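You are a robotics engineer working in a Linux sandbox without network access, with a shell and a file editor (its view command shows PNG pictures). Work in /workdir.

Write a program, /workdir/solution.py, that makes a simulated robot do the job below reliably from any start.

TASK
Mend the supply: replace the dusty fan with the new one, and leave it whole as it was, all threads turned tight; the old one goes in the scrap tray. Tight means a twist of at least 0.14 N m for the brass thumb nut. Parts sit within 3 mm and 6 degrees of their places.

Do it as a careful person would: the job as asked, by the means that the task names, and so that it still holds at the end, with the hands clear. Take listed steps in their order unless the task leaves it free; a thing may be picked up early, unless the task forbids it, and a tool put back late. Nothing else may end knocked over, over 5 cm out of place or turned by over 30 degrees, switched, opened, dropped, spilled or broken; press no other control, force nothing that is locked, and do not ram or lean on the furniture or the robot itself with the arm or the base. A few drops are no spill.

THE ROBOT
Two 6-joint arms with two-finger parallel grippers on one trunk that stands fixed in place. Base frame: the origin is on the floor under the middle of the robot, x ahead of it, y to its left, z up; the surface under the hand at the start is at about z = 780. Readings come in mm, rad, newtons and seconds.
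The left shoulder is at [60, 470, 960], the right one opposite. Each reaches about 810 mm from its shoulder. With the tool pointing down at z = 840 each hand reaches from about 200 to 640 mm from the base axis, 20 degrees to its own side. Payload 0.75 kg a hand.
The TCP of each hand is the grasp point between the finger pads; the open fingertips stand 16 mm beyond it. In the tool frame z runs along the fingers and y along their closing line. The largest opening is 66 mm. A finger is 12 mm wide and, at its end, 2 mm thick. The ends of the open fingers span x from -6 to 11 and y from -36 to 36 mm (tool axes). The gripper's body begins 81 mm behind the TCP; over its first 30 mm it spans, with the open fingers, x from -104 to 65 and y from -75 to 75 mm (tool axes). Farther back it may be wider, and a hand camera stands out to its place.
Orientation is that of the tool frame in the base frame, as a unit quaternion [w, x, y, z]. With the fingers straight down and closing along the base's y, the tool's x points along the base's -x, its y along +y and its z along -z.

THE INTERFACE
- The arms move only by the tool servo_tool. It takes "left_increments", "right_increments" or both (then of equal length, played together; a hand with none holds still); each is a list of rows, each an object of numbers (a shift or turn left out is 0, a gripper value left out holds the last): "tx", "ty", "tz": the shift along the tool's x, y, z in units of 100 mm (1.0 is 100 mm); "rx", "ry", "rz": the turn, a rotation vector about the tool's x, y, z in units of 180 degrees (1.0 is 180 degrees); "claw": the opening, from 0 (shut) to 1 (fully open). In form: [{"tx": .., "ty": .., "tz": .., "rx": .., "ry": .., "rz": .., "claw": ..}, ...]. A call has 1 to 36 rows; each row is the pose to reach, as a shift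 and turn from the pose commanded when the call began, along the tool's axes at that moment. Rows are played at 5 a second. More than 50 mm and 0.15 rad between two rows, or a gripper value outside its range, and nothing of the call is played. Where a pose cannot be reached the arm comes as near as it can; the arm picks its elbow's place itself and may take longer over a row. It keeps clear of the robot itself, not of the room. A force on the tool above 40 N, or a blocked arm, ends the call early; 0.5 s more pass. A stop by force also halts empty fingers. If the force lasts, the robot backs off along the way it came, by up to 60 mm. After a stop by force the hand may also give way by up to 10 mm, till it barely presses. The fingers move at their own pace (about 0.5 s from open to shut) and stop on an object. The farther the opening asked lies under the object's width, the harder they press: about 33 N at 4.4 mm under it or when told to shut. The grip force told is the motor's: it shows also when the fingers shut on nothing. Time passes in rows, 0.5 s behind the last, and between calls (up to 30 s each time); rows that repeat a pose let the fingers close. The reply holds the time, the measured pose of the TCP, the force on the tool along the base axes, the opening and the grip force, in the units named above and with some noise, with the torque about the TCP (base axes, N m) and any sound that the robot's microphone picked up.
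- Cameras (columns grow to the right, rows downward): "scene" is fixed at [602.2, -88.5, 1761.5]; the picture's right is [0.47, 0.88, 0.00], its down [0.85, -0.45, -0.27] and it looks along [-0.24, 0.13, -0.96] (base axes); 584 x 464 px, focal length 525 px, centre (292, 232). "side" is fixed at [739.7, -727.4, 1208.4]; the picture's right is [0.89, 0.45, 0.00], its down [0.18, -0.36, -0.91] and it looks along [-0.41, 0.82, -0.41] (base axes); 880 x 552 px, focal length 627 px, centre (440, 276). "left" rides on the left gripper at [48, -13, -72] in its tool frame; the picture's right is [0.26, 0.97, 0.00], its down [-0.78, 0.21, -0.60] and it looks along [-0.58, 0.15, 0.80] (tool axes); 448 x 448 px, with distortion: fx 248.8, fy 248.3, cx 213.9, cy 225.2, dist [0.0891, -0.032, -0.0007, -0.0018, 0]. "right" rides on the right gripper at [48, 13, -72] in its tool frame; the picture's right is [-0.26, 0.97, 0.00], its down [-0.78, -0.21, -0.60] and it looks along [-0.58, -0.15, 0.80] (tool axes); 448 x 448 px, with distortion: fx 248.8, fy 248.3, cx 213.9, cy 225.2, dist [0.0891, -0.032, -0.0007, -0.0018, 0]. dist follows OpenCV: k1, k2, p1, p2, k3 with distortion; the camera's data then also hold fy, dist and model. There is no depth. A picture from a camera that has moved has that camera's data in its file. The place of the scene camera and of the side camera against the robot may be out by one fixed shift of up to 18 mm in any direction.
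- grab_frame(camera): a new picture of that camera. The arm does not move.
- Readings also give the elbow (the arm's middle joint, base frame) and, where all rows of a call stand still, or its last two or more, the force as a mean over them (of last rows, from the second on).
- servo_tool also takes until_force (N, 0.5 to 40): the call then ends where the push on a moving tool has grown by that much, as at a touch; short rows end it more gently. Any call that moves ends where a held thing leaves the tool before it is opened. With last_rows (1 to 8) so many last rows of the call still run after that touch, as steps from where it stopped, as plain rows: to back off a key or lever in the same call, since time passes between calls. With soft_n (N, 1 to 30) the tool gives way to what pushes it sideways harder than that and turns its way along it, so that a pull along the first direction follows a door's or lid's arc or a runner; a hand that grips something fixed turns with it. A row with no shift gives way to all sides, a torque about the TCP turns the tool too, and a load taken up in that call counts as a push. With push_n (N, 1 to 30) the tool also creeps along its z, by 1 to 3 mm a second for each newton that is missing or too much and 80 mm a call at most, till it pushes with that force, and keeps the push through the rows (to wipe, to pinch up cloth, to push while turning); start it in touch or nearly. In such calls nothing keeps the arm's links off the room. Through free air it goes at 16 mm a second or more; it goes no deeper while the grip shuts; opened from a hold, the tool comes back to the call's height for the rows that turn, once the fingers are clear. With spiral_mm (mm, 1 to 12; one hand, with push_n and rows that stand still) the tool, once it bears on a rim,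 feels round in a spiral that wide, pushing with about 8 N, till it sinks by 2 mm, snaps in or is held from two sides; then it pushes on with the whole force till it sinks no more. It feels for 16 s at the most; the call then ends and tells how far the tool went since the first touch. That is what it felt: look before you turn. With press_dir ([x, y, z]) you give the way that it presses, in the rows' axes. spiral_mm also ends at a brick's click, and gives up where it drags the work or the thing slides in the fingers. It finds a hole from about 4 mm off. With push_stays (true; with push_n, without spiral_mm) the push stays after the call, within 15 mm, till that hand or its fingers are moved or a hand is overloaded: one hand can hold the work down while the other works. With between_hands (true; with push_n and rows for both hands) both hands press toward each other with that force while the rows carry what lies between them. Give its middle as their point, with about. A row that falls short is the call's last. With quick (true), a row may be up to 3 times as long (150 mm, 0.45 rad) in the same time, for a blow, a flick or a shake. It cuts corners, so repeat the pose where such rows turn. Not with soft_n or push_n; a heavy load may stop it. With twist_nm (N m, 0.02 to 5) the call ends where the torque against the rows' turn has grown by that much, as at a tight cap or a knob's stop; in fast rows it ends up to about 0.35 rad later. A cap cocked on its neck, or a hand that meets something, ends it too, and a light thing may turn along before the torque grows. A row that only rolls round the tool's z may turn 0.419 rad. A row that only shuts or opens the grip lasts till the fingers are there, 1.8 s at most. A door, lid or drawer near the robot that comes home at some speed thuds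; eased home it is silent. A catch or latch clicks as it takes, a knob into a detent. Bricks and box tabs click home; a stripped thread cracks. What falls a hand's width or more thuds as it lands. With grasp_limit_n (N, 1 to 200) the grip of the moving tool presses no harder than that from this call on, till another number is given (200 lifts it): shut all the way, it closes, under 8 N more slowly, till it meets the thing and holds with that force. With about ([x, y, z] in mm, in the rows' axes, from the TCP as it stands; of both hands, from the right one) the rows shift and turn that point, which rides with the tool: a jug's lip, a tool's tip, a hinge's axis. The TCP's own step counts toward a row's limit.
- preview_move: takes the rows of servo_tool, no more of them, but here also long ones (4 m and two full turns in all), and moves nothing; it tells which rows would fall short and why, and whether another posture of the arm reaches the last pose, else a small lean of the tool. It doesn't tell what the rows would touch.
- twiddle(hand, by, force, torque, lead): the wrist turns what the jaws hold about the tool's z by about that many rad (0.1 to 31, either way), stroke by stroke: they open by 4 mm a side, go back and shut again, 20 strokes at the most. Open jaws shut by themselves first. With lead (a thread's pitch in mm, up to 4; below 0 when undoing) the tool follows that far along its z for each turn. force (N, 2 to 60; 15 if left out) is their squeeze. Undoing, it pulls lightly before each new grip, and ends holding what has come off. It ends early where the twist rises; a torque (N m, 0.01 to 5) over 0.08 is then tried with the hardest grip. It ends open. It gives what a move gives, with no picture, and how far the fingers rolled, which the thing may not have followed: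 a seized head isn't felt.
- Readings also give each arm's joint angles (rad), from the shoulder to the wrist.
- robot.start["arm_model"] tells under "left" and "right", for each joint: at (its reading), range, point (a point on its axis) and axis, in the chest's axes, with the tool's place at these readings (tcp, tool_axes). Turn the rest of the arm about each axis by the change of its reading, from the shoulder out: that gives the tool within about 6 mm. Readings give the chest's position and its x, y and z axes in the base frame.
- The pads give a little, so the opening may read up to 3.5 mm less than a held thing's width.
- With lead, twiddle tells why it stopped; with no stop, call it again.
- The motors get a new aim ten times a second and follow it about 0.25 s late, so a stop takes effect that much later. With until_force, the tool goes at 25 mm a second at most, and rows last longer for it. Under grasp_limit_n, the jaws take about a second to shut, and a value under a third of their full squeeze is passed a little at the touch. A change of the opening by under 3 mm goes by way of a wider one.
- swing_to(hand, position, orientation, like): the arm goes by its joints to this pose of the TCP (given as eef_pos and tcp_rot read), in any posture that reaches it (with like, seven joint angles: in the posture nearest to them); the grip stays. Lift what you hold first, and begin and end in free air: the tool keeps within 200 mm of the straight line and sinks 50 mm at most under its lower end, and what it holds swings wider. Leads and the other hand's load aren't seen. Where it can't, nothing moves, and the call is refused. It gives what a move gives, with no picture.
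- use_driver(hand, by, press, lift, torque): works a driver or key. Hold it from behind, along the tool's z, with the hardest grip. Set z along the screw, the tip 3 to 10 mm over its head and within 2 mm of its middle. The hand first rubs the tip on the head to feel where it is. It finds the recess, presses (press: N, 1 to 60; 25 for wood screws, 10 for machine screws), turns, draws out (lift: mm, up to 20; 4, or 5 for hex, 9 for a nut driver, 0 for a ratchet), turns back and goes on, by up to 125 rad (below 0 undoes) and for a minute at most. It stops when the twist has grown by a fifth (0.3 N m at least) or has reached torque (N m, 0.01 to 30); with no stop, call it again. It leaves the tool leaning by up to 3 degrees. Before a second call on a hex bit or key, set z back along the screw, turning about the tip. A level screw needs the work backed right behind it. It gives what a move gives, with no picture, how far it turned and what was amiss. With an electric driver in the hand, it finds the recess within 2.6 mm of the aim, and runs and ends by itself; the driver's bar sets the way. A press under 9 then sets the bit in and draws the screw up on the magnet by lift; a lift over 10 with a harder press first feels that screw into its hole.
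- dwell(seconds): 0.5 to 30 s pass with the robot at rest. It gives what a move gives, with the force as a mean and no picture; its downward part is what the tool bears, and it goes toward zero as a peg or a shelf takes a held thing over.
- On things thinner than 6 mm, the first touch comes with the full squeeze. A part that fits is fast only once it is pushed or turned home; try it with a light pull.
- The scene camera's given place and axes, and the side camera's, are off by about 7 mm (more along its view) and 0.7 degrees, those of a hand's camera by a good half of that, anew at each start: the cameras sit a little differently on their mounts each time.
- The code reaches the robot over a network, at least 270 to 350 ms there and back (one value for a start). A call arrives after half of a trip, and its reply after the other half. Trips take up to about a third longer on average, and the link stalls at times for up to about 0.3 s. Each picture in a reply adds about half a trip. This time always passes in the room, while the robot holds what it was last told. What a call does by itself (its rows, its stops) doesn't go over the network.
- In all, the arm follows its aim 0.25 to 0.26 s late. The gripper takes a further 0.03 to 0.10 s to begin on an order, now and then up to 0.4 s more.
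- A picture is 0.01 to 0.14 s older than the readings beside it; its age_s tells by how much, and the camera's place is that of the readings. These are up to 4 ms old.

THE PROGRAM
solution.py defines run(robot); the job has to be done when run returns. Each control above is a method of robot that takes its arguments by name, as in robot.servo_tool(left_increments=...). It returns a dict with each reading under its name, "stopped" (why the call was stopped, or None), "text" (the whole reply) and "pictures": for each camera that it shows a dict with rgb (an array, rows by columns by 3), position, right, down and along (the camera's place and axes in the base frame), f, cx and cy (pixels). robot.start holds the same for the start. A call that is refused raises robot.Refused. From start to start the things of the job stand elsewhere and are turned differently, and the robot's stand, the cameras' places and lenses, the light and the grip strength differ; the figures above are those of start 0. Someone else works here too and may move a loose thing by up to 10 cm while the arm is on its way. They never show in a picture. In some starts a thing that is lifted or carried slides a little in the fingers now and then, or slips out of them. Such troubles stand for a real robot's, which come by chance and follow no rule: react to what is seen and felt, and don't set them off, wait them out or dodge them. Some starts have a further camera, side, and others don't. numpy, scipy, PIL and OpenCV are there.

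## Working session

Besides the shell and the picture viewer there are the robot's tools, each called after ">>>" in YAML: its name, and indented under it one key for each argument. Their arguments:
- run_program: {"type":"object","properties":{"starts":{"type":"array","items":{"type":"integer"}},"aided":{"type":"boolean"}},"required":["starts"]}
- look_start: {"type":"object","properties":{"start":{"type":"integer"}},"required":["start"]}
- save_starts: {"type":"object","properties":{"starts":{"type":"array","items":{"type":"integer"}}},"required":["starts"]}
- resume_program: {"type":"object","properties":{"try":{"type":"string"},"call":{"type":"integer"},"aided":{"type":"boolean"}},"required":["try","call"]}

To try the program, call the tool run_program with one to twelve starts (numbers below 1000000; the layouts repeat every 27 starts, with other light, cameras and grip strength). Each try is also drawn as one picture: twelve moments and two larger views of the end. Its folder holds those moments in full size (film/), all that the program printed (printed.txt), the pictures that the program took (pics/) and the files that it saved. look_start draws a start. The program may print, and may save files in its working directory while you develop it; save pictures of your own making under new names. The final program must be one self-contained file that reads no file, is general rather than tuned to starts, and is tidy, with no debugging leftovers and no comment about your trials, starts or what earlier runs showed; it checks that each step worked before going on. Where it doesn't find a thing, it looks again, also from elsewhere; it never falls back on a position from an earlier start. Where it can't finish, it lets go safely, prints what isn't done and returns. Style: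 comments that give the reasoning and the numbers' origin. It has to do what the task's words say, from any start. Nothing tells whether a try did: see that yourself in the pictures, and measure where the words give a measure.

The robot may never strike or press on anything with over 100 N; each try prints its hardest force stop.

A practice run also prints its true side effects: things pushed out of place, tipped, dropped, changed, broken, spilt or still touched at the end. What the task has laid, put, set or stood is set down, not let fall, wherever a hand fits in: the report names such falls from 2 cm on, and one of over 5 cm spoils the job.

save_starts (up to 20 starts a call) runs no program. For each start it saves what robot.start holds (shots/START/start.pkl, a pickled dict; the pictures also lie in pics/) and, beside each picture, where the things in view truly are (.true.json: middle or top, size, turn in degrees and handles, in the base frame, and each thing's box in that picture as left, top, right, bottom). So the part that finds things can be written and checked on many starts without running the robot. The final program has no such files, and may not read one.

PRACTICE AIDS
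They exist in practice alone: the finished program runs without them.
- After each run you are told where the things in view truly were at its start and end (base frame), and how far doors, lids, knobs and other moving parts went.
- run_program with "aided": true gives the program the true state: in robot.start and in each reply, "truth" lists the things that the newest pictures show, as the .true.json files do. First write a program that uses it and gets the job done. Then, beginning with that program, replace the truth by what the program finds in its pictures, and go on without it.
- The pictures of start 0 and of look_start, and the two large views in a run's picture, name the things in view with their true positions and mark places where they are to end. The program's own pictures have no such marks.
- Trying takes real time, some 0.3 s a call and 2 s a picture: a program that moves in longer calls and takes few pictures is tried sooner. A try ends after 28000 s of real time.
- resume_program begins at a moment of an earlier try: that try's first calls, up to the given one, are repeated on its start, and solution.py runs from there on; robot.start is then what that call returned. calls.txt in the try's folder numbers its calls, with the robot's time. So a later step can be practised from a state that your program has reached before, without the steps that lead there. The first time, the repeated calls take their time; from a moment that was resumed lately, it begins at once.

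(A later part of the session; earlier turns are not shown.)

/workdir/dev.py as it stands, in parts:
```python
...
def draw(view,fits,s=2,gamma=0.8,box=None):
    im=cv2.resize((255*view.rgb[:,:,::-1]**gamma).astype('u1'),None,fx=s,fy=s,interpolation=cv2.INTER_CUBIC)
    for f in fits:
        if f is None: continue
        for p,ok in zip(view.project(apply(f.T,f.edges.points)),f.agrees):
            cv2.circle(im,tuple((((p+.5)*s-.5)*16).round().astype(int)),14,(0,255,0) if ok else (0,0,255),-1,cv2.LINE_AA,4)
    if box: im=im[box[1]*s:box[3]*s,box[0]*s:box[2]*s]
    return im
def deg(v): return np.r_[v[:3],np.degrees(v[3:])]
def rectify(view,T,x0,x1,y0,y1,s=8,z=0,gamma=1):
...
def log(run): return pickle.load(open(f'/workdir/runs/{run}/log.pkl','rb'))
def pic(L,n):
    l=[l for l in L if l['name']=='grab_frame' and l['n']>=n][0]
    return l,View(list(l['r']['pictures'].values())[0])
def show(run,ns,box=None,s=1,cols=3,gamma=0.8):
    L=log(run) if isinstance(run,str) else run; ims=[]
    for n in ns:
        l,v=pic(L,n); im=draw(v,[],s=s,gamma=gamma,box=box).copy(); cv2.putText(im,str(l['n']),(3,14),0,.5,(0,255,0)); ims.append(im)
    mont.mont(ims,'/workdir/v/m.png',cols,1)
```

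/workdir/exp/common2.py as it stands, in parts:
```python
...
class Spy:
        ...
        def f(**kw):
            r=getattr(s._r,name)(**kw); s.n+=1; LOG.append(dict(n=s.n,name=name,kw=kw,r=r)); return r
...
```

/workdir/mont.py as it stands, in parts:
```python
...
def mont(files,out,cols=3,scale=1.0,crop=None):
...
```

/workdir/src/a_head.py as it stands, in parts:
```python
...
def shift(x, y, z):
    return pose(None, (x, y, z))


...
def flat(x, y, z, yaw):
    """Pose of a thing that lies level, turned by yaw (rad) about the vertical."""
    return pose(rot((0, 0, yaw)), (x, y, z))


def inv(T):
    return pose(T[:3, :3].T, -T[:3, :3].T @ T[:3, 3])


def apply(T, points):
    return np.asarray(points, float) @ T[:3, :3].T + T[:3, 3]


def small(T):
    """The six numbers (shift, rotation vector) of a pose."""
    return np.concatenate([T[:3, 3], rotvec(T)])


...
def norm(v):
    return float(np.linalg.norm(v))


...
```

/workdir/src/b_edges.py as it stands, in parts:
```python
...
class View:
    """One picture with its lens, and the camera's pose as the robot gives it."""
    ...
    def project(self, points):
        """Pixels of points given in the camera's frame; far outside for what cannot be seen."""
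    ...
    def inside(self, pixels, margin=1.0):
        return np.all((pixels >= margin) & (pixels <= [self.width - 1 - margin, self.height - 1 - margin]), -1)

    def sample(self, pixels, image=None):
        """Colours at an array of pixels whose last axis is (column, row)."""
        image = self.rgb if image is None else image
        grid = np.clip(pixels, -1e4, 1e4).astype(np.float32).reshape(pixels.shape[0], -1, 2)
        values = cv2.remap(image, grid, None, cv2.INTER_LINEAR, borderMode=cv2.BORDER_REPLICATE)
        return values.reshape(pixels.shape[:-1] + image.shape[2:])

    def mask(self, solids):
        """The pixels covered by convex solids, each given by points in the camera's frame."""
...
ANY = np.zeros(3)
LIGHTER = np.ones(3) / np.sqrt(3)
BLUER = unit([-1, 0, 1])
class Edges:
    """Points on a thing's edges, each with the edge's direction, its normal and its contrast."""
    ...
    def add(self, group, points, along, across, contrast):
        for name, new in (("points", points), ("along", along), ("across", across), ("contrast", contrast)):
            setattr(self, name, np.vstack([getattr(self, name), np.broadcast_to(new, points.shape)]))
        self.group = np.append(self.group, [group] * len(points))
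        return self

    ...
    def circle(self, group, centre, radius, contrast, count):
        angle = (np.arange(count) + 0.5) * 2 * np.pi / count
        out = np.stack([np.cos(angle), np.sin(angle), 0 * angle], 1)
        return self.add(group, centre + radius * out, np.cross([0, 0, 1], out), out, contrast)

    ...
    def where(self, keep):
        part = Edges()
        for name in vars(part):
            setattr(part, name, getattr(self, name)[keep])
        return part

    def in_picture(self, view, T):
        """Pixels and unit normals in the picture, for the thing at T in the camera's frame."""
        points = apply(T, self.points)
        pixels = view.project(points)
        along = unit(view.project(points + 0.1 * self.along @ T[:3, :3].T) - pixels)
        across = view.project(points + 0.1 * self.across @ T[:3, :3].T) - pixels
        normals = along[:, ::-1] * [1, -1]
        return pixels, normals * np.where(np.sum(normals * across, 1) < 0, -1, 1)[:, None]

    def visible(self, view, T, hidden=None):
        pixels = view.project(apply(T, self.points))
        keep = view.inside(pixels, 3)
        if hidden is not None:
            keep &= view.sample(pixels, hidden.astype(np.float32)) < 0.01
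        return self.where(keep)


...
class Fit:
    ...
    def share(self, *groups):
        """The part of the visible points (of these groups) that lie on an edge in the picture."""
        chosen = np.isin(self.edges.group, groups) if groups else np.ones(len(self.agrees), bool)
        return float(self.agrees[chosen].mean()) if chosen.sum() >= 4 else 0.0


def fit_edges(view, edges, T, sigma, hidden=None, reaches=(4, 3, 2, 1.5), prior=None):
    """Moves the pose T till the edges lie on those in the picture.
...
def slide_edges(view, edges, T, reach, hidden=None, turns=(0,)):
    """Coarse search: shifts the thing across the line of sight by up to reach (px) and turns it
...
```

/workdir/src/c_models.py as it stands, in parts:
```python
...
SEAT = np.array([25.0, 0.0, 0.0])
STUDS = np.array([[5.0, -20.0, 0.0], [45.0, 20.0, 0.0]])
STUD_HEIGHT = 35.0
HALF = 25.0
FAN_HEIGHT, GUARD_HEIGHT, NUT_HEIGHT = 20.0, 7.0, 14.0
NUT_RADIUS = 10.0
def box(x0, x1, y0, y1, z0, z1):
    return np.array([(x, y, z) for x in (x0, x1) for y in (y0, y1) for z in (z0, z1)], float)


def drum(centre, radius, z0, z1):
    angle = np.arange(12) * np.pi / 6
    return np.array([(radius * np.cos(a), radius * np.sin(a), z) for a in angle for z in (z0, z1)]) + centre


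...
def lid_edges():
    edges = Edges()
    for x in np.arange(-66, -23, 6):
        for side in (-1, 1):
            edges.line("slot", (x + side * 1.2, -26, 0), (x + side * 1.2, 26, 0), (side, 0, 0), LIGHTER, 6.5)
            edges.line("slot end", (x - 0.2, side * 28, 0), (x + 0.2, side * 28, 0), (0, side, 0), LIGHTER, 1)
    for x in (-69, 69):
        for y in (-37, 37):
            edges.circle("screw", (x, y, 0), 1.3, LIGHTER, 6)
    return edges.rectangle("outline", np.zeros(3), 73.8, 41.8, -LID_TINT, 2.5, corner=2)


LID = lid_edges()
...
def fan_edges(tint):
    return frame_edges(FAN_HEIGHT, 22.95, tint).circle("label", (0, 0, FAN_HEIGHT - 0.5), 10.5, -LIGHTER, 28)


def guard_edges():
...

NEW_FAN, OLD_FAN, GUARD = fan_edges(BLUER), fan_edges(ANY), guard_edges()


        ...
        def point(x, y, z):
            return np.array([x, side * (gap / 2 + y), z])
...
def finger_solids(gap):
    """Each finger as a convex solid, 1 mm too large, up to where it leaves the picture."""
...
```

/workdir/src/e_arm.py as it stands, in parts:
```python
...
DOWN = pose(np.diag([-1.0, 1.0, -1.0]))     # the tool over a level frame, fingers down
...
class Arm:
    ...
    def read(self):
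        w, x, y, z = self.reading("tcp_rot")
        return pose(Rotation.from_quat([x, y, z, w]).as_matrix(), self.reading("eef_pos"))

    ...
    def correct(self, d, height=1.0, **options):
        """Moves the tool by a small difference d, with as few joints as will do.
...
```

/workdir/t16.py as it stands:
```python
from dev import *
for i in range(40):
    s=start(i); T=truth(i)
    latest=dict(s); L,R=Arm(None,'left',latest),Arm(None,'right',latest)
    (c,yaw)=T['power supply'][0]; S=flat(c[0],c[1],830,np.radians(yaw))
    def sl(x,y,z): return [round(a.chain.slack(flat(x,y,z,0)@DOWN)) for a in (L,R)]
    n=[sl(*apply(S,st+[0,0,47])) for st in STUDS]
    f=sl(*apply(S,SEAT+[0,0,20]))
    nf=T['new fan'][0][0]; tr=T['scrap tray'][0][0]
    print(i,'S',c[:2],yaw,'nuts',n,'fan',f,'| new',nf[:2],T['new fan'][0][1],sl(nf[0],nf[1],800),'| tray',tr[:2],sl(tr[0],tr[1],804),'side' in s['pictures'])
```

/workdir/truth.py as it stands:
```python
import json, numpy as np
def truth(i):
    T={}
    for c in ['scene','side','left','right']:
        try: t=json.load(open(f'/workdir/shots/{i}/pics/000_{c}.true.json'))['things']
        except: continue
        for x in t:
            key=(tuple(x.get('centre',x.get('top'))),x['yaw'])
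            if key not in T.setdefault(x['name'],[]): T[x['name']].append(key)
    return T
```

```bash
cd /workdir && sed -i "s/tr=T\['scrap tray'\]\[0\]\[0\]/tr=T.get('scrap tray',T.get('scrap',[[(0,0)]]))[0][0]/; s/nf=T\['new fan'\]\[0\]\[0\];/T.setdefault('new fan',[((0,0),0)]); nf=T['new fan'][0][0];/" t16.py && python3 t16.py | tail -21
```

```text
19 S (440.0, -107.0) -56.0 nuts [[-100, 88], [-139, 54]] fan [-116, 76] | new (477.0, 167.0) -139.0 [89, -157] | tray (646.0, -79.0) [-198, -100] True
20 S (335.0, -3.0) -122.0 nuts [[61, 56], [8, 96]] fan [40, 81] | new (505.0, -61.0) -72.0 [-88, 0] | tray (511.0, 58.0) [-6, -90] True
21 S (412.0, 66.0) -138.0 nuts [[77, -46], [35, 2]] fan [62, -18] | new (502.0, 297.0) -175.0 [130, -280] | tray (421.0, -167.0) [-128, 133] True
22 S (344.0, -24.0) -67.0 nuts [[21, 83], [-22, 71]] fan [5, 83] | new (566.0, 144.0) -153.0 [3, -191] | tray (497.0, -9.0) [-44, -31] True
23 S (406.0, -12.0) -156.0 nuts [[22, 14], [-11, 68]] fan [10, 46] | new (374.0, 299.0) 115.0 [246, -226] | tray (436.0, -190.0) [-155, 135] True
24 S (459.0, -188.0) -110.0 nuts [[-160, 118], [-216, 127]] fan [-185, 129] | new (563.0, 1.0) -47.0 [-83, -84] | tray (616.0, -222.0) [-283, -5] True
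25 S (484.0, 90.0) -149.0 nuts [[45, -109], [17, -58]] fan [36, -79] | new (622.0, 175.0) -87.0 [-30, -251] | tray (357.0, -90.0) [-30, 122] True
26 S (448.0, 96.0) -106.0 nuts [[69, -79], [16, -55]] fan [48, -63] | new (463.0, 232.0) 49.0 [136, -204] | tray (482.0, -126.0) [-126, 60] True
27 S (368.0, -54.0) -134.0 nuts [[4, 77], [-45, 121]] fan [-16, 105] | new (567.0, 233.0) -159.0 [45, -262] | tray (492.0, -252.0) [-237, 120] True
28 S (464.0, -31.0) -135.0 nuts [[-29, 2], [-74, 43]] fan [-47, 27] | new (420.0, 131.0) 144.0 [110, -96] | tray (369.0, -222.0) [-153, 207] True
29 S (441.0, 145.0) -108.0 nuts [[108, -118], [56, -89]] fan [87, -99] | new (601.0, 99.0) 79.0 [-51, -180] | tray (513.0, -25.0) [-66, -31] True
30 S (493.0, 83.0) -131.0 nuts [[33, -103], [-8, -61]] fan [17, -78] | new (662.0, 143.0) -126.0 [-80, -254] | tray (549.0, -157.0) [-190, 24] True
31 S (392.0, -16.0) -114.0 nuts [[20, 40], [-35, 70]] fan [-3, 60] | new (614.0, 200.0) -148.0 [-12, -264] | tray (569.0, -55.0) [-127, -52] True
32 S (460.0, -15.0) -110.0 nuts [[-19, 0], [-74, 22]] fan [-42, 16] | new (452.0, 153.0) 128.0 [100, -131] | tray (488.0, -215.0) [-203, 106] True
33 S (383.0, 95.0) -71.0 nuts [[100, -37], [49, -43]] fan [80, -35] | new (511.0, 208.0) -1.0 [83, -209] | tray (541.0, -140.0) [-172, 21] True
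34 S (433.0, 80.0) -95.0 nuts [[65, -55], [10, -41]] fan [42, -43] | new (541.0, 27.0) 2.0 [-49, -87] | tray (515.0, -147.0) [-162, 46] True
35 S (476.0, -70.0) -112.0 nuts [[-71, 29], [-126, 48]] fan [-94, 44] | new (541.0, 159.0) -41.0 [32, -187] | tray (504.0, -255.0) [-245, 110] True
36 S (422.0, 131.0) -102.0 nuts [[110, -95], [56, -71]] fan [89, -78] | new (536.0, -27.0) -114.0 [-84, -46] | tray (405.0, -165.0) [-118, 143] True
37 S (349.0, -3.0) -119.0 nuts [[54, 50], [0, 87]] fan [32, 74] | new (474.0, 136.0) -46.0 [73, -129] | tray (375.0, -220.0) [-154, 201] True
38 S (396.0, -65.0) -63.0 nuts [[-40, 87], [-83, 64]] fan [-57, 81] | new (527.0, 62.0) 103.0 [-15, -103] | tray (376.0, -247.0) [-179, 217] True
39 S (437.0, 83.0) -133.0 nuts [[72, -72], [30, -27]] fan [56, -45] | new (353.0, -91.0) -50.0 [-28, 125] | tray (425.0, -257.0) [-209, 181] True
```

```bash
cd /workdir
python3 -c "
from dev import *
ims=[cv2.imread(f'shots/{i}/pics/000_scene.png') for i in range(12)]
mont.mont(ims,'v/m.png',4,0.8)"
```

```text
(no output)
```

View /workdir/v/m.png

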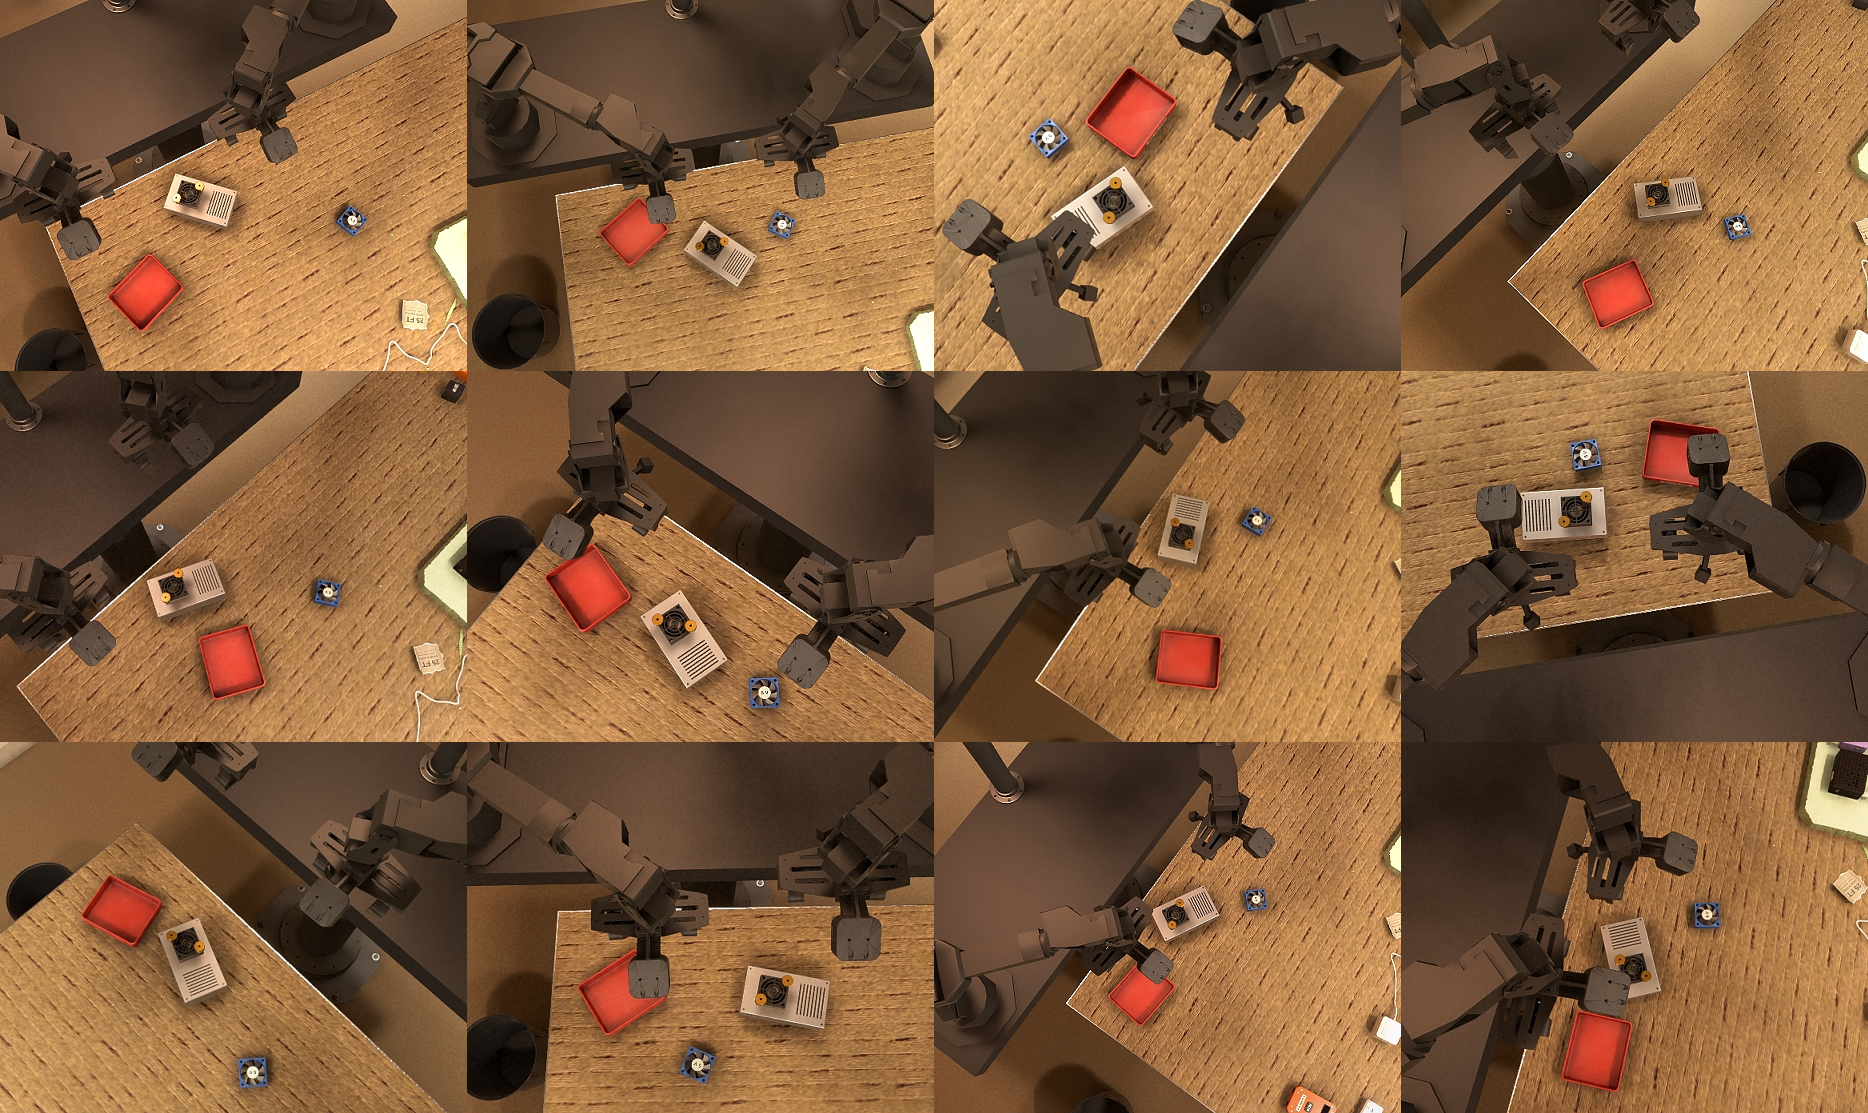

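```bash
cd /workdir && grep -n "look" runs/010_start8/printed.txt | awk '{print $3,$4}' | tr '\n' ';' | cut -c1-1500; python3 -c "
from dev import *
L=log('010_start8'); ns=[l['n'] for l in L if l['name']=='grab_frame' and 'T' in l]
print(ns[:40]); show(L,ns[:8],cols=4)"
```

```text
5 4.22;8 1.9;10 1.92;12 1.74;14 1.92;16 2.0;18 1.91;30 0.73;32 3.42;34 3.69;36 3.68;39 1.54;41 3.7;43 3.67;45 3.68;47 3.6;50 3.59;52 3.68;55 3.59;57 3.68;59 3.68;61 3.69;64 3.52;67 3.84;69 3.61;71 3.68;73 3.76;75 3.75;77 3.69;79 3.43;81 3.7;83 3.41;85 3.37;87 3.55;89 3.54;91 3.67;93 3.61;95 3.59;97 3.58;99 3.48;101 3.63;103 3.63;105 3.33;107 3.48;109 3.41;111 3.49;113 3.37;115 3.45;117 3.46;119 3.71;121 3.67;123 3.59;125 3.57;127 3.47;129 3.43;131 3.39;133 3.59;135 3.48;137 3.83;139 3.54;141 3.57;143 3.74;145 3.53;147 3.59;149 3.5;151 3.55;153 3.66;155 3.66;157 3.51;159 3.54;161 3.58;163 3.5;165 3.73;167 3.66;169 3.54;171 3.67;173 3.42;175 3.76;177 3.41;179 3.66;181 3.62;183 3.4;185 3.29;187 3.66;189 3.79;191 2.38;193 2.42;195 2.58;197 2.57;199 2.71;201 2.66;203 2.61;205 1.36;207 3.67;209 3.9;211 1.91;213 0.63;215 0.87;217 1.33;219 1.61;221 2.32;223 2.37;
[5, 8, 10, 12, 14, 16, 18, 30, 32, 34, 36, 39, 41, 43, 45, 47, 50, 52, 55, 57, 59, 61, 64, 67, 69, 71, 73, 75, 77, 79, 81, 83, 85, 87, 89, 91, 93, 95, 97, 99]
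```

View /workdir/v/m.png

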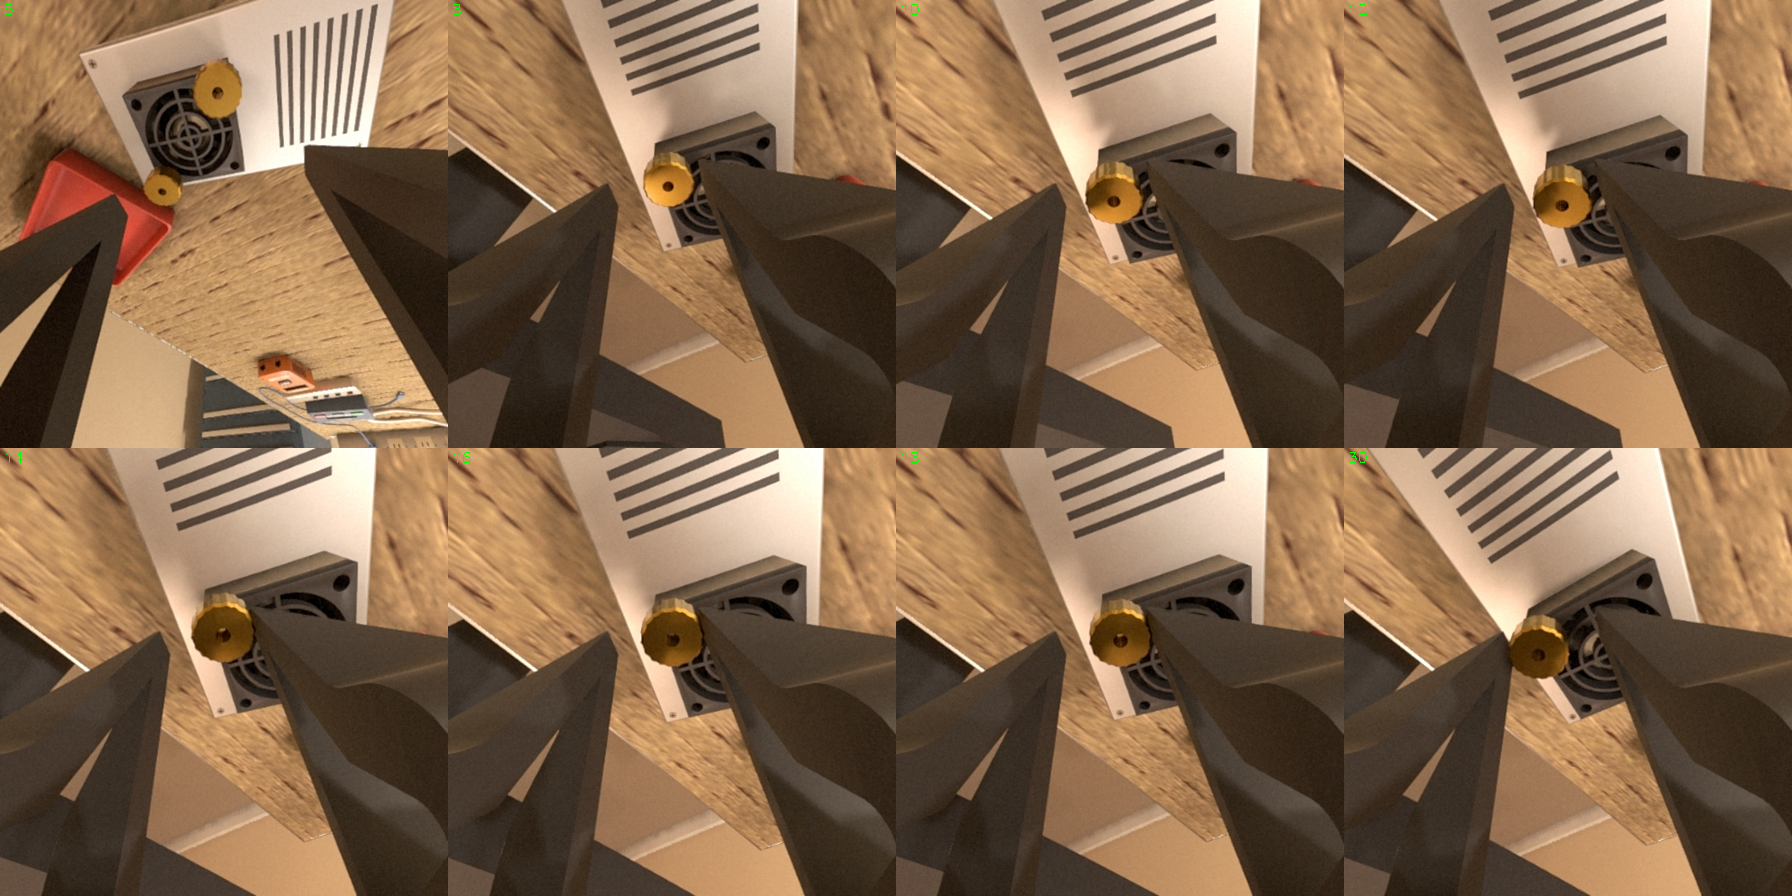

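```bash
cd /workdir && python3 -c "
from dev import *
L=log('009_start2'); ns=[l['n'] for l in L if l['name']=='grab_frame' and 'T' not in l]
print(ns); al=[l['n'] for l in L if l['name']=='grab_frame']; show(L,[ns[1],ns[2],ns[4],ns[8],ns[9],ns[10],ns[12]]+al[-5:],cols=4)"
```

```text
[5, 131, 133, 135, 138, 175, 177, 179, 182, 248, 250, 252, 255, 343, 345, 347, 350]
```

View /workdir/v/m.png

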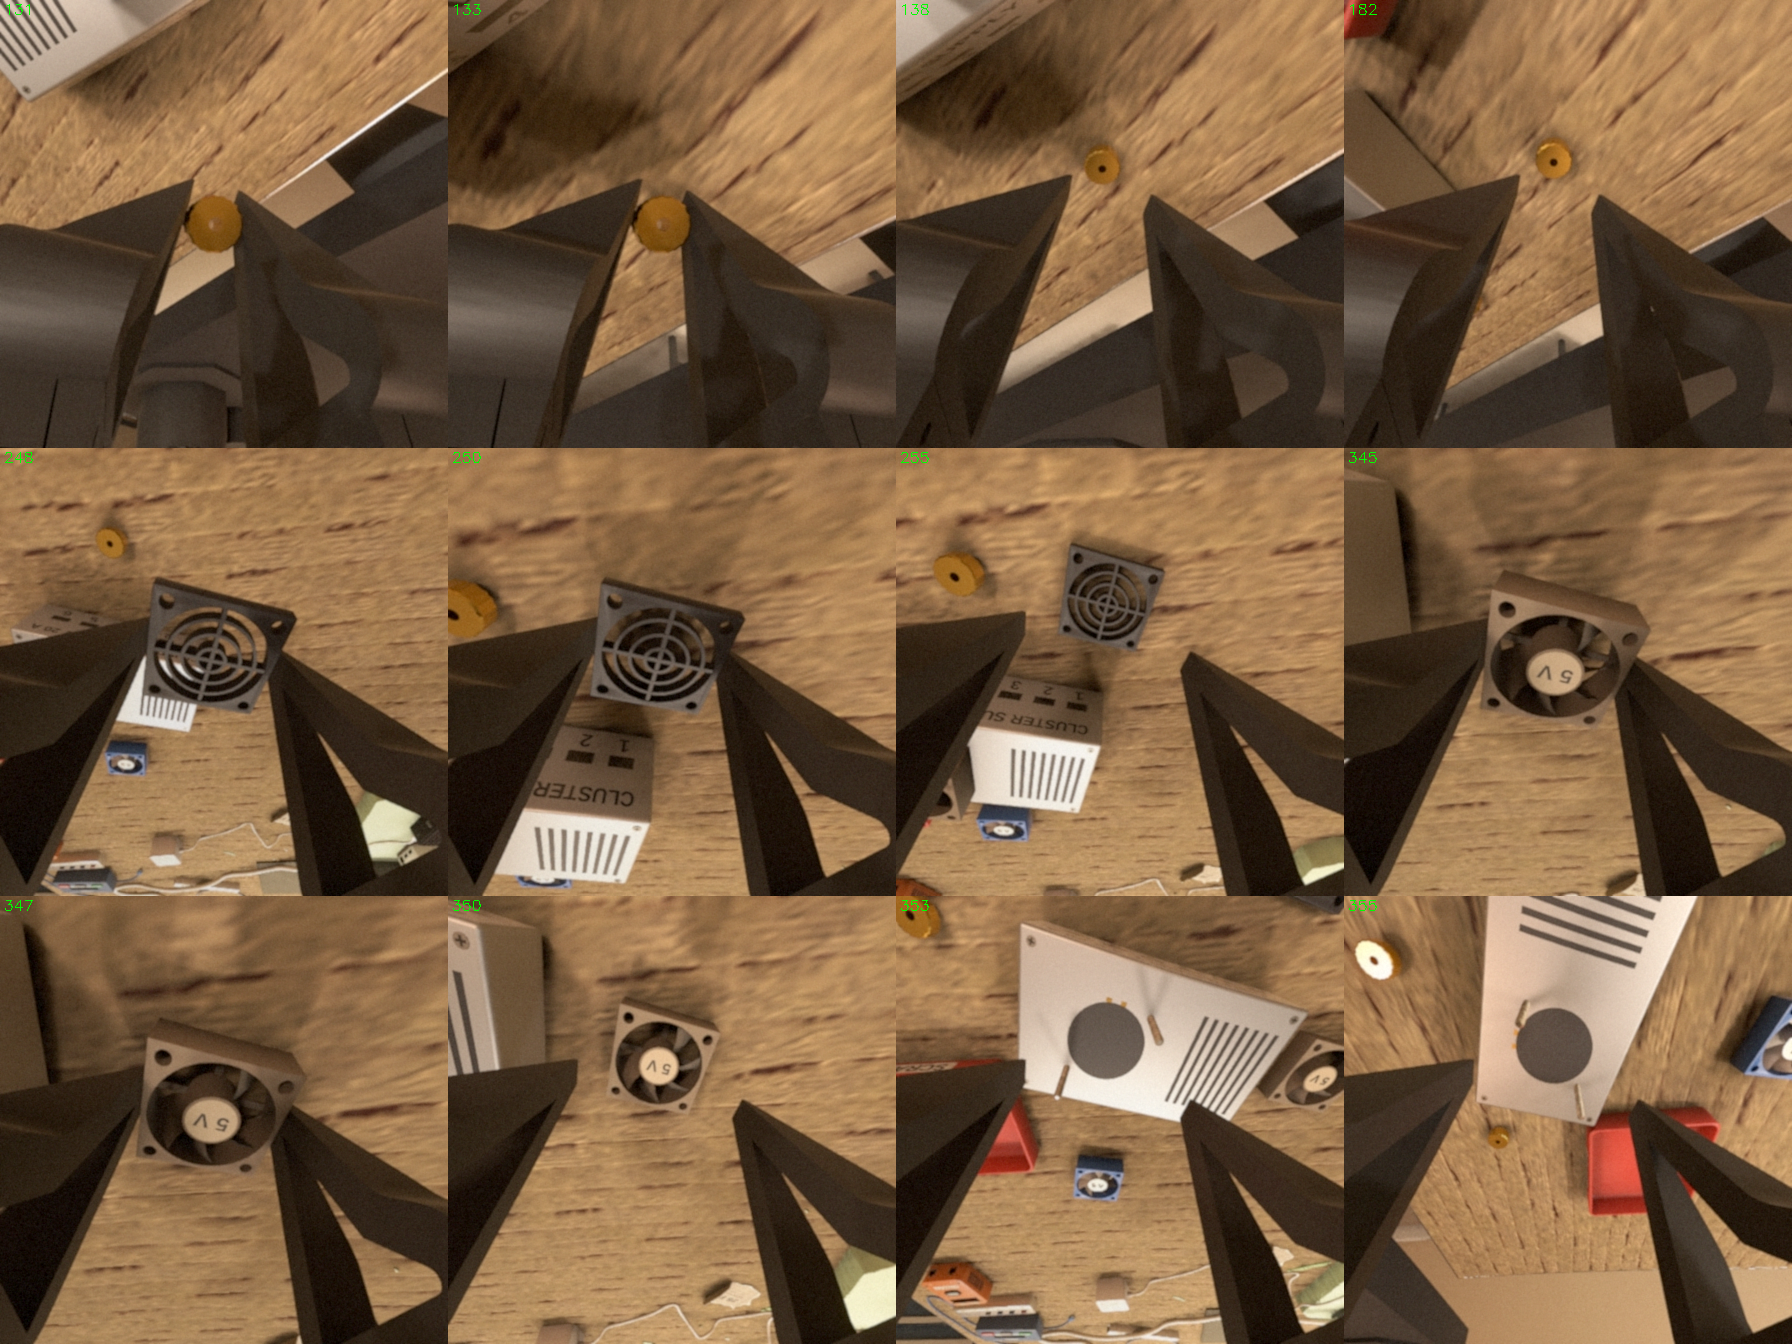

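```bash
cd /workdir && python3 -c "
from dev import *
ims=[]
for run in ('009_start2','009_start0'):
    L=log(run); al=[l for l in L if l['name']=='grab_frame' and 'T' in l]
    for l in al[-2:]:
        v=View(list(l['r']['pictures'].values())[0]); ims.append(rectify(v,l['T'],-10,60,-35,35,s=7))
    al=[l['n'] for l in L if l['name']=='grab_frame']
    print(al[-6:],[t for t in L[-1]['r']['truth']])
L=log('009_start0'); al=[l['n'] for l in L if l['name']=='grab_frame']
for n in al[-2:]:
    l,v=pic(L,n); ims.append(cv2.resize(draw(v,[],s=1),(490,490)))
mont.mont(ims,'v/m.png',3,1)"
```

```text
[343, 345, 347, 350, 353, 355] [{'name': 'power supply', 'centre': [440.0, 145.0, 822.0], 'size': [150.0, 86.0, 85.0], 'yaw': -108.0, 'tilt': 0, 'foot_top_z': [780.0, 865.0]}, {'name': 'new fan', 'centre': [601.0, 99.0, 790.0], 'size': [50.0, 50.0, 20.0], 'yaw': 79.0, 'tilt': 0, 'foot_top_z': [780.0, 800.0]}, {'name': 'fan guard', 'centre': [353.0, 237.0, 783.0], 'size': [50.0, 50.0, 7.0], 'yaw': -109.0, 'tilt': 0, 'foot_top_z': [780.0, 787.0]}, {'name': 'brass thumb nut', 'centre': [331.0, 164.0, 787.0], 'size': [20.0, 20.0, 14.0], 'yaw': -42.0, 'tilt': 0, 'foot_top_z': [780.0, 794.0]}, {'name': 'brass thumb nut', 'centre': [372.0, 19.0, 787.0], 'size': [20.0, 20.0, 14.0], 'yaw': -45.0, 'tilt': 0, 'foot_top_z': [780.0, 794.0]}, {'name': 'dusty fan', 'centre': [481.0, 277.0, 790.0], 'size': [50.0, 50.0, 20.0], 'yaw': -109.0, 'tilt': 0, 'foot_top_z': [780.0, 800.0]}, {'name': 'scrap', 'top': [513.0, -25.0, 784.0], 'size': [124.0, 104.0], 'yaw': -89.0}, {'name': 'scrap tray', 'centre': [513.0, -25.0, 794.0], 'size': [130.0, 110.0, 28.0], 'yaw': -89.0, 'tilt': 0, 'foot_top_z': [780.0, 808.0]}]
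[439, 441, 443, 446, 449, 452] [{'name': 'power supply', 'centre': [363.0, -64.0, 822.0], 'size': [150.0, 86.0, 85.0], 'yaw': -135.0, 'tilt': 0, 'foot_top_z': [780.0, 865.0]}, {'name': 'new fan', 'centre': [567.0, 233.0, 790.0], 'size': [50.0, 50.0, 20.0], 'yaw': -159.0, 'tilt': 0, 'foot_top_z': [780.0, 800.0]}, {'name': 'fan guard', 'centre': [338.0, -270.0, 783.0], 'size': [50.0, 50.0, 7.0], 'yaw': -136.0, 'tilt': 0, 'foot_top_z': [780.0, 787.0]}, {'name': 'brass thumb nut', 'centre': [455.0, -116.0, 787.0], 'size': [20.0, 20.0, 14.0], 'yaw': -66.0, 'tilt': 0, 'foot_top_z': [780.0, 794.0]}, {'name': 'brass thumb nut', 'centre': [368.0, -199.0, 787.0], 'size': [20.0, 20.0, 14.0], 'yaw': -68.0, 'tilt': 0, 'foot_top_z': [780.0, 794.0]}, {'name': 'dusty fan', 'centre': [369.0, -340.0, 790.0], 'size': [50.0, 50.0, 20.0], 'yaw': -135.0, 'tilt': 0, 'foot_top_z': [780.0, 800.0]}, {'name': 'scrap', 'top': [492.0, -252.0, 784.0], 'size': [124.0, 104.0], 'yaw': -71.0}, {'name': 'scrap tray', 'centre': [492.0, -252.0, 794.0], 'size': [130.0, 110.0, 28.0], 'yaw': -71.0, 'tilt': 0, 'foot_top_z': [780.0, 808.0]}]
```

View /workdir/v/m.png

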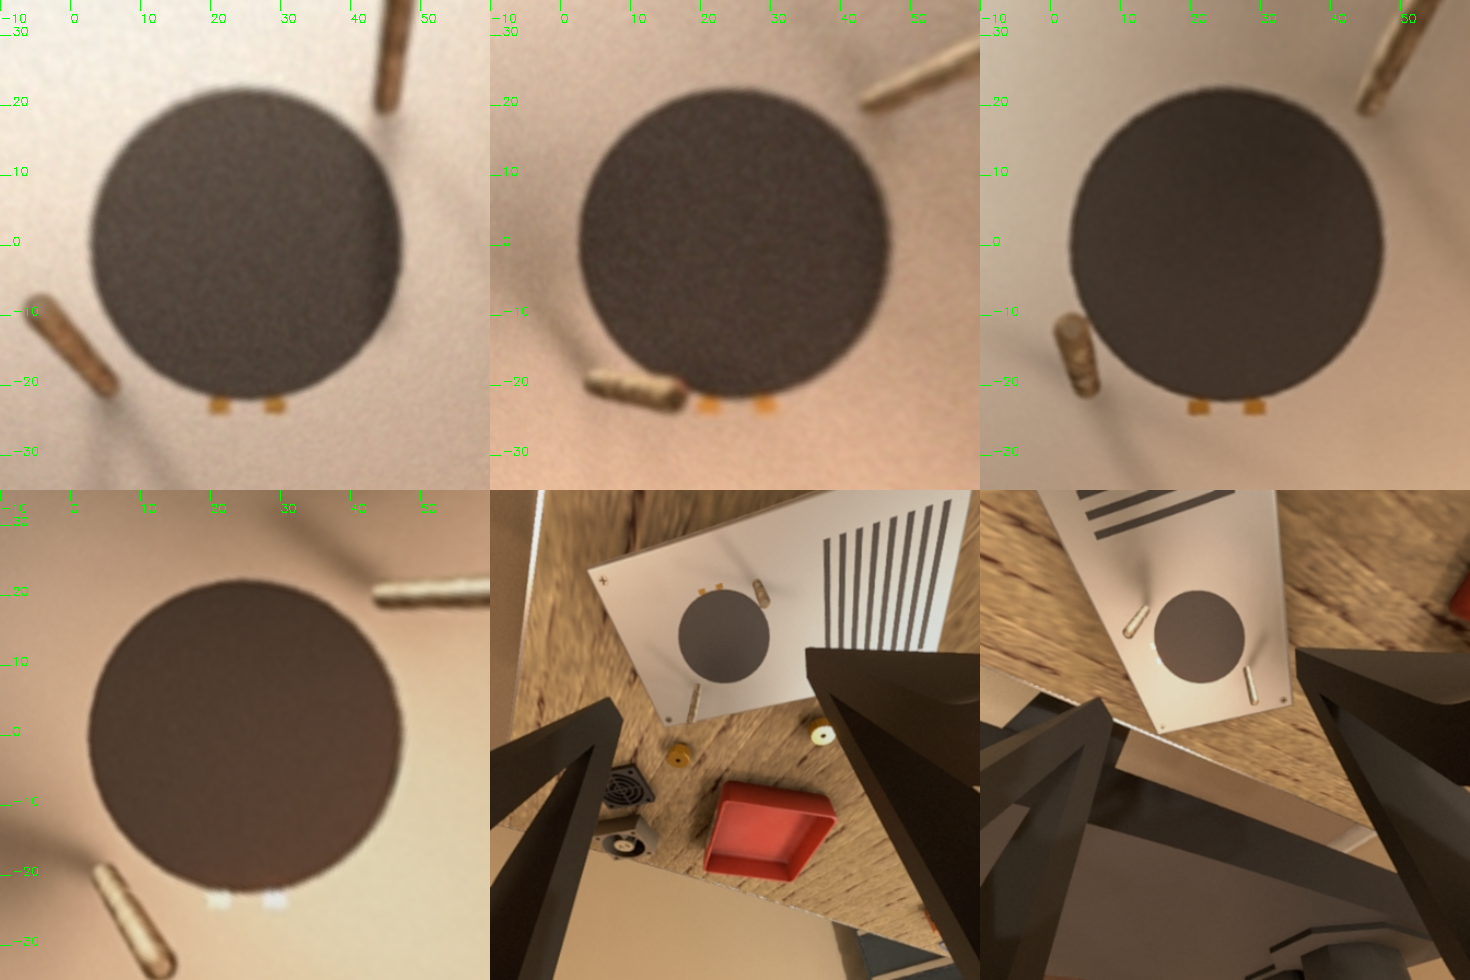

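```bash
cd /workdir
python3 - <<'EOF'
import re
p='/workdir/src/b_edges.py'; s=open(p).read()
s=s.replace('''    def in_picture(self, view, T):''','''    def joined(self, other, T, group):
        """These edges with those of another thing that lies at T."""
        R = T[:3, :3].T
        return self.where(slice(None)).add(group, apply(T, other.points), other.along @ R, other.across @ R,
                                           other.contrast)

    def in_picture(self, view, T):''')
open(p,'w').write(s)
EOF
cat > src/f_lid.py <<'EOF'

# ---------------------------------------------------------------------------------------------
# The supply in a hand camera's picture
# ---------------------------------------------------------------------------------------------

def slot_pattern(view, T, hidden):
    """How well the picture's light and dark match the eight slots (a correlation), if they show.

    The edges alone fit nearly as well one slot further on; the plain lid at both ends tells."""
    x, y = np.meshgrid(np.arange(-72, -8, 3), np.arange(-24, 25, 8))
    pixels = view.project(apply(T, np.stack([x, y, 0 * x], -1))).reshape(-1, 2)
    light = ((x % 6 != 0) | (x < -66) | (x > -24)).ravel()
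    seen = view.inside(pixels) & (view.sample(pixels, hidden.astype(np.float32)) < 0.01)
    if min(np.sum(seen & light), np.sum(seen & ~light)) < 4:
        return None
    return float(np.corrcoef(view.sample(pixels)[seen].sum(1) + 1e-6 * light[seen], light[seen])[0, 1])


class Supply:
    """The supply's lid and what is mounted on it at present."""

    def __init__(self, place):
        self.place = place          # the lid's middle in the base frame
        self.parts = [OLD_FAN, GUARD]
        self.nuts = {0, 1}

    @property
    def height(self):
        return sum(part.height for part in self.parts)

    def at(self, point, z, yaw=0.0):
        """The tool's pose, fingers down, over a point of the lid."""
        return self.place @ flat(point[0], point[1], z, yaw) @ DOWN

    def edges_in(self, view, T, in_front):
        """The edges that can be seen with the lid at T, and the mask of what hides the lid."""
        upright = [drum(stud, NUT_RADIUS + 1, 26, 46) if i in self.nuts else drum(stud, 3, self.height, STUD_HEIGHT)
                   for i, stud in enumerate(STUDS)]
        above = in_front + [apply(T, solid) for solid in upright]
        if not self.parts:
            hidden = view.mask(above)
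            return LID.joined(OPENING, shift(*SEAT), "top").visible(view, T, hidden), hidden
        hidden = view.mask(above + [apply(T, box(-1, 51, -26, 26, 0, self.height + 1))])
        seat = shift(SEAT[0], 0, self.height - self.parts[-1].height)
        top = self.parts[-1].edges.visible(view, T @ seat, view.mask(above))
        return LID.visible(view, T, hidden).joined(top, seat, "top"), hidden

    def refined(self, view, T, in_front, reaches):
        edges, hidden = self.edges_in(view, T, in_front)
        fit = fit_edges(view, edges, T, (20, 20, 20, 5, 5, 5), reaches=reaches)
        marks = [fit.share(*groups) for groups in (("slot",), ("outline", "screw", "slot end"), ("top",))
                 if np.isin(fit.edges.group, groups).sum() >= 15]
        pattern = slot_pattern(view, fit.T, hidden)
        marks += [] if pattern is None else [pattern]
        fit.score = float(np.mean(marks)) if len(marks) >= 2 and fit.count >= 60 else 0.0
        return fit

    def fit(self, view, guess, in_front, doubt):
        """The lid in the camera's frame; doubt (mm) is how far it may lie from the guess."""
        best = self.refined(view, guess, in_front, (4, 3, 2, 1.5))
        if best.score < 0.8:
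            edges, hidden = self.edges_in(view, guess, in_front)
            reach = int(doubt * view.f[0] / norm(guess[:3, 3]))
            turns = (0,) if doubt < 15 else (-8, -4, 0, 4, 8)
            starts = [slide_edges(view, part, guess, reach, view.mask(in_front), turns)
                      for part in (edges, edges.where(edges.group != "slot"))]
            for T in starts + [best.T @ shift(x, 0, 0) for x in (-6, 6)]:
                best = max(best, self.refined(view, T, in_front, (6, 4, 3, 2, 1.5)), key=lambda fit: fit.score)
                if best.score >= 0.8:
                    break
            else:
                for T in [best.T @ shift(x, 0, 0) for x in (-6, 6, -12, 12)]:
                    best = max(best, self.refined(view, T, in_front, (4, 3, 2, 1.5)), key=lambda fit: fit.score)
        return self.refined(view, best.T, in_front, (2, 1.5))
EOF
python3 - <<'EOF'
p='/workdir/src/c_models.py'; s=open(p).read()
s=s.replace('''NEW_FAN, OLD_FAN, GUARD = fan_edges(BLUER), fan_edges(ANY), guard_edges()
''','''class Kind:
    def __init__(self, name, height, half, edges):
        self.name, self.height, self.half, self.edges = name, height, half, edges


NEW_FAN = Kind("new fan", FAN_HEIGHT, HALF, fan_edges(BLUER))
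OLD_FAN = Kind("dusty fan", FAN_HEIGHT, HALF, fan_edges(ANY))
GUARD = Kind("guard", GUARD_HEIGHT, HALF, guard_edges())
OPENING = Edges().circle("top", (0, 0, 0), 22.0, LIGHTER, 56)
''')
open(p,'w').write(s)
EOF
cat > t17.py <<'EOF'
from dev import *
import sys,time
def state(l):
    t={}
    for x in l['r']['truth']: t.setdefault(x['name'],[]).append(x)
    return t
for run in sys.argv[1:]:
    L=log(run); prev=None; out=[]; known={}; worst=[]
    for l in L:
        if l['name']!='grab_frame' or 'T' not in l: continue
        v=View(list(l['r']['pictures'].values())[0]); known.update(state(l)); t=known
        s=t['power supply'][0]; S=flat(*s['centre'][:2],830,np.radians(s['yaw']))
        sup=Supply(S); held=[]
        def on(x,z,p=SEAT): return norm(apply(inv(S),x['centre'])-p-[0,0,z])<(5 if p is not SEAT else 2.5)
        sup.parts=[k for k,n,z in((OLD_FAN,'dusty fan',10),(GUARD,'fan guard',23.5)) if on(t[n][0],z)]
        sup.nuts={i for i in (0,1) if any(on(x,36,STUDS[i]) for x in t['brass thumb nut'])}
        if l['gap']<25: held=[drum((0,0,0),11,0,22)]
        elif 40<l['gap']<55: held=[box(-28,28,-26,26,-8,20)]
        front=[apply(l['mount'],x) for x in finger_solids(l['gap'])+held]
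        # guess: from the previous good fit moved by the given camera poses
        guess=inv(v.given)@(prev if prev is not None else S)
        t0=time.time(); f=sup.fit(v,guess,front,10 if prev is not None else 35); dt=time.time()-t0
        if f.score<0.6 : f=sup.fit(v,guess,front,35)
        if f.score>0.6: prev=v.given@f.T
        d=deg(small(inv(l['T']@shift(25,0,30))@f.T@shift(25,0,30)))
        out.append((l['n'],f.score,f.count,norm(d[:3]),dt,norm(small(inv(guess@shift(25,0,30))@f.T@shift(25,0,30))[:3])))
        worst.append((f.score,l['n'],v,f))
    o=np.array(out); print(run,len(o),'score pct',np.percentile(o[:,1],[0,5,25,50,95]),'count',o[:,2].min(),'dt',o[:,4].mean().round(2),o[:,4].max().round(2),'d old',np.percentile(o[:,3],[50,90,100]),'d guess',np.percentile(o[:,5],[50,90,100]))
    print('  low',[(int(r[0]),round(r[1],2),round(r[3],1)) for r in out if r[1]<0.7][:20]); print('  differs',[(int(r[0]),round(r[1],2),round(r[3],1)) for r in out if r[3]>1.5][:20])
    worst.sort(key=lambda w:w[0]); 
    mont.mont([draw(w[2],[w[3]],s=2,box=(60,0,448,300)) for w in worst[:4]],f'v/w_{run}.png',2,1)
EOF
python3 t17.py 010_start8 009_start2 & python3 t17.py 010_start0 009_start10 010_start6; wait
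```

```text
010_start0 115 score pct [0.76 0.89 0.93 0.94 0.98] count 187.0 dt 0.04 1.41 d old [ 0.49  1.13 16.07] d guess [ 0.3   4.84 13.88]
  low []
  differs [(237, 0.91, 4.4), (239, 0.76, 14.4), (241, 0.85, 16.1), (243, 0.86, 14.4), (245, 0.84, 14.3), (247, 0.85, 14.5), (249, 0.84, 14.5)]
009_start10 2 score pct [0.96 0.96 0.97 0.97 0.97] count 413.0 dt 0.7 1.38 d old [0.27 0.39 0.42] d guess [3.7  5.01 5.34]
  low []
  differs []
010_start6 94 score pct [0.5  0.81 0.85 0.88 0.91] count 116.0 dt 0.06 1.47 d old [0.84 1.19 3.65] d guess [ 0.33  4.24 13.23]
  low [(162, 0.64, 3.0), (204, 0.5, 3.6)]
  differs [(130, 0.91, 2.3), (162, 0.64, 3.0), (204, 0.5, 3.6)]
010_start8 102 score pct [0.   0.48 0.86 0.89 0.97] count 58.0 dt 0.19 1.65 d old [ 0.46 10.38 21.5 ] d guess [ 0.48  5.68 14.38]
  low [(5, 0.5, 21.0), (8, 0.49, 8.9), (10, 0.51, 8.5), (12, 0.51, 9.3), (14, 0.43, 16.0), (16, 0.0, 16.1), (18, 0.47, 9.5), (30, 0.35, 16.5), (32, 0.38, 6.9), (34, 0.48, 8.3), (36, 0.5, 8.1), (191, 0.65, 16.3)]
  differs [(5, 0.5, 21.0), (8, 0.49, 8.9), (10, 0.51, 8.5), (12, 0.51, 9.3), (14, 0.43, 16.0), (16, 0.0, 16.1), (18, 0.47, 9.5), (30, 0.35, 16.5), (32, 0.38, 6.9), (34, 0.48, 8.3), (36, 0.5, 8.1), (39, 0.97, 1.5), (191, 0.65, 16.3), (193, 0.85, 6.1), (195, 0.85, 6.0), (197, 0.86, 6.1), (199, 0.86, 6.1), (201, 0.85, 6.1), (203, 0.86, 6.1), (205, 0.95, 4.6)]
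009_start2 146 score pct [0.8  0.82 0.87 0.89 0.97] count 131.0 dt 0.03 1.45 d old [0.28 0.77 1.96] d guess [0.36 1.5  6.26]
  low []
  differs [(168, 0.92, 2.0), (170, 0.87, 1.7)]
```

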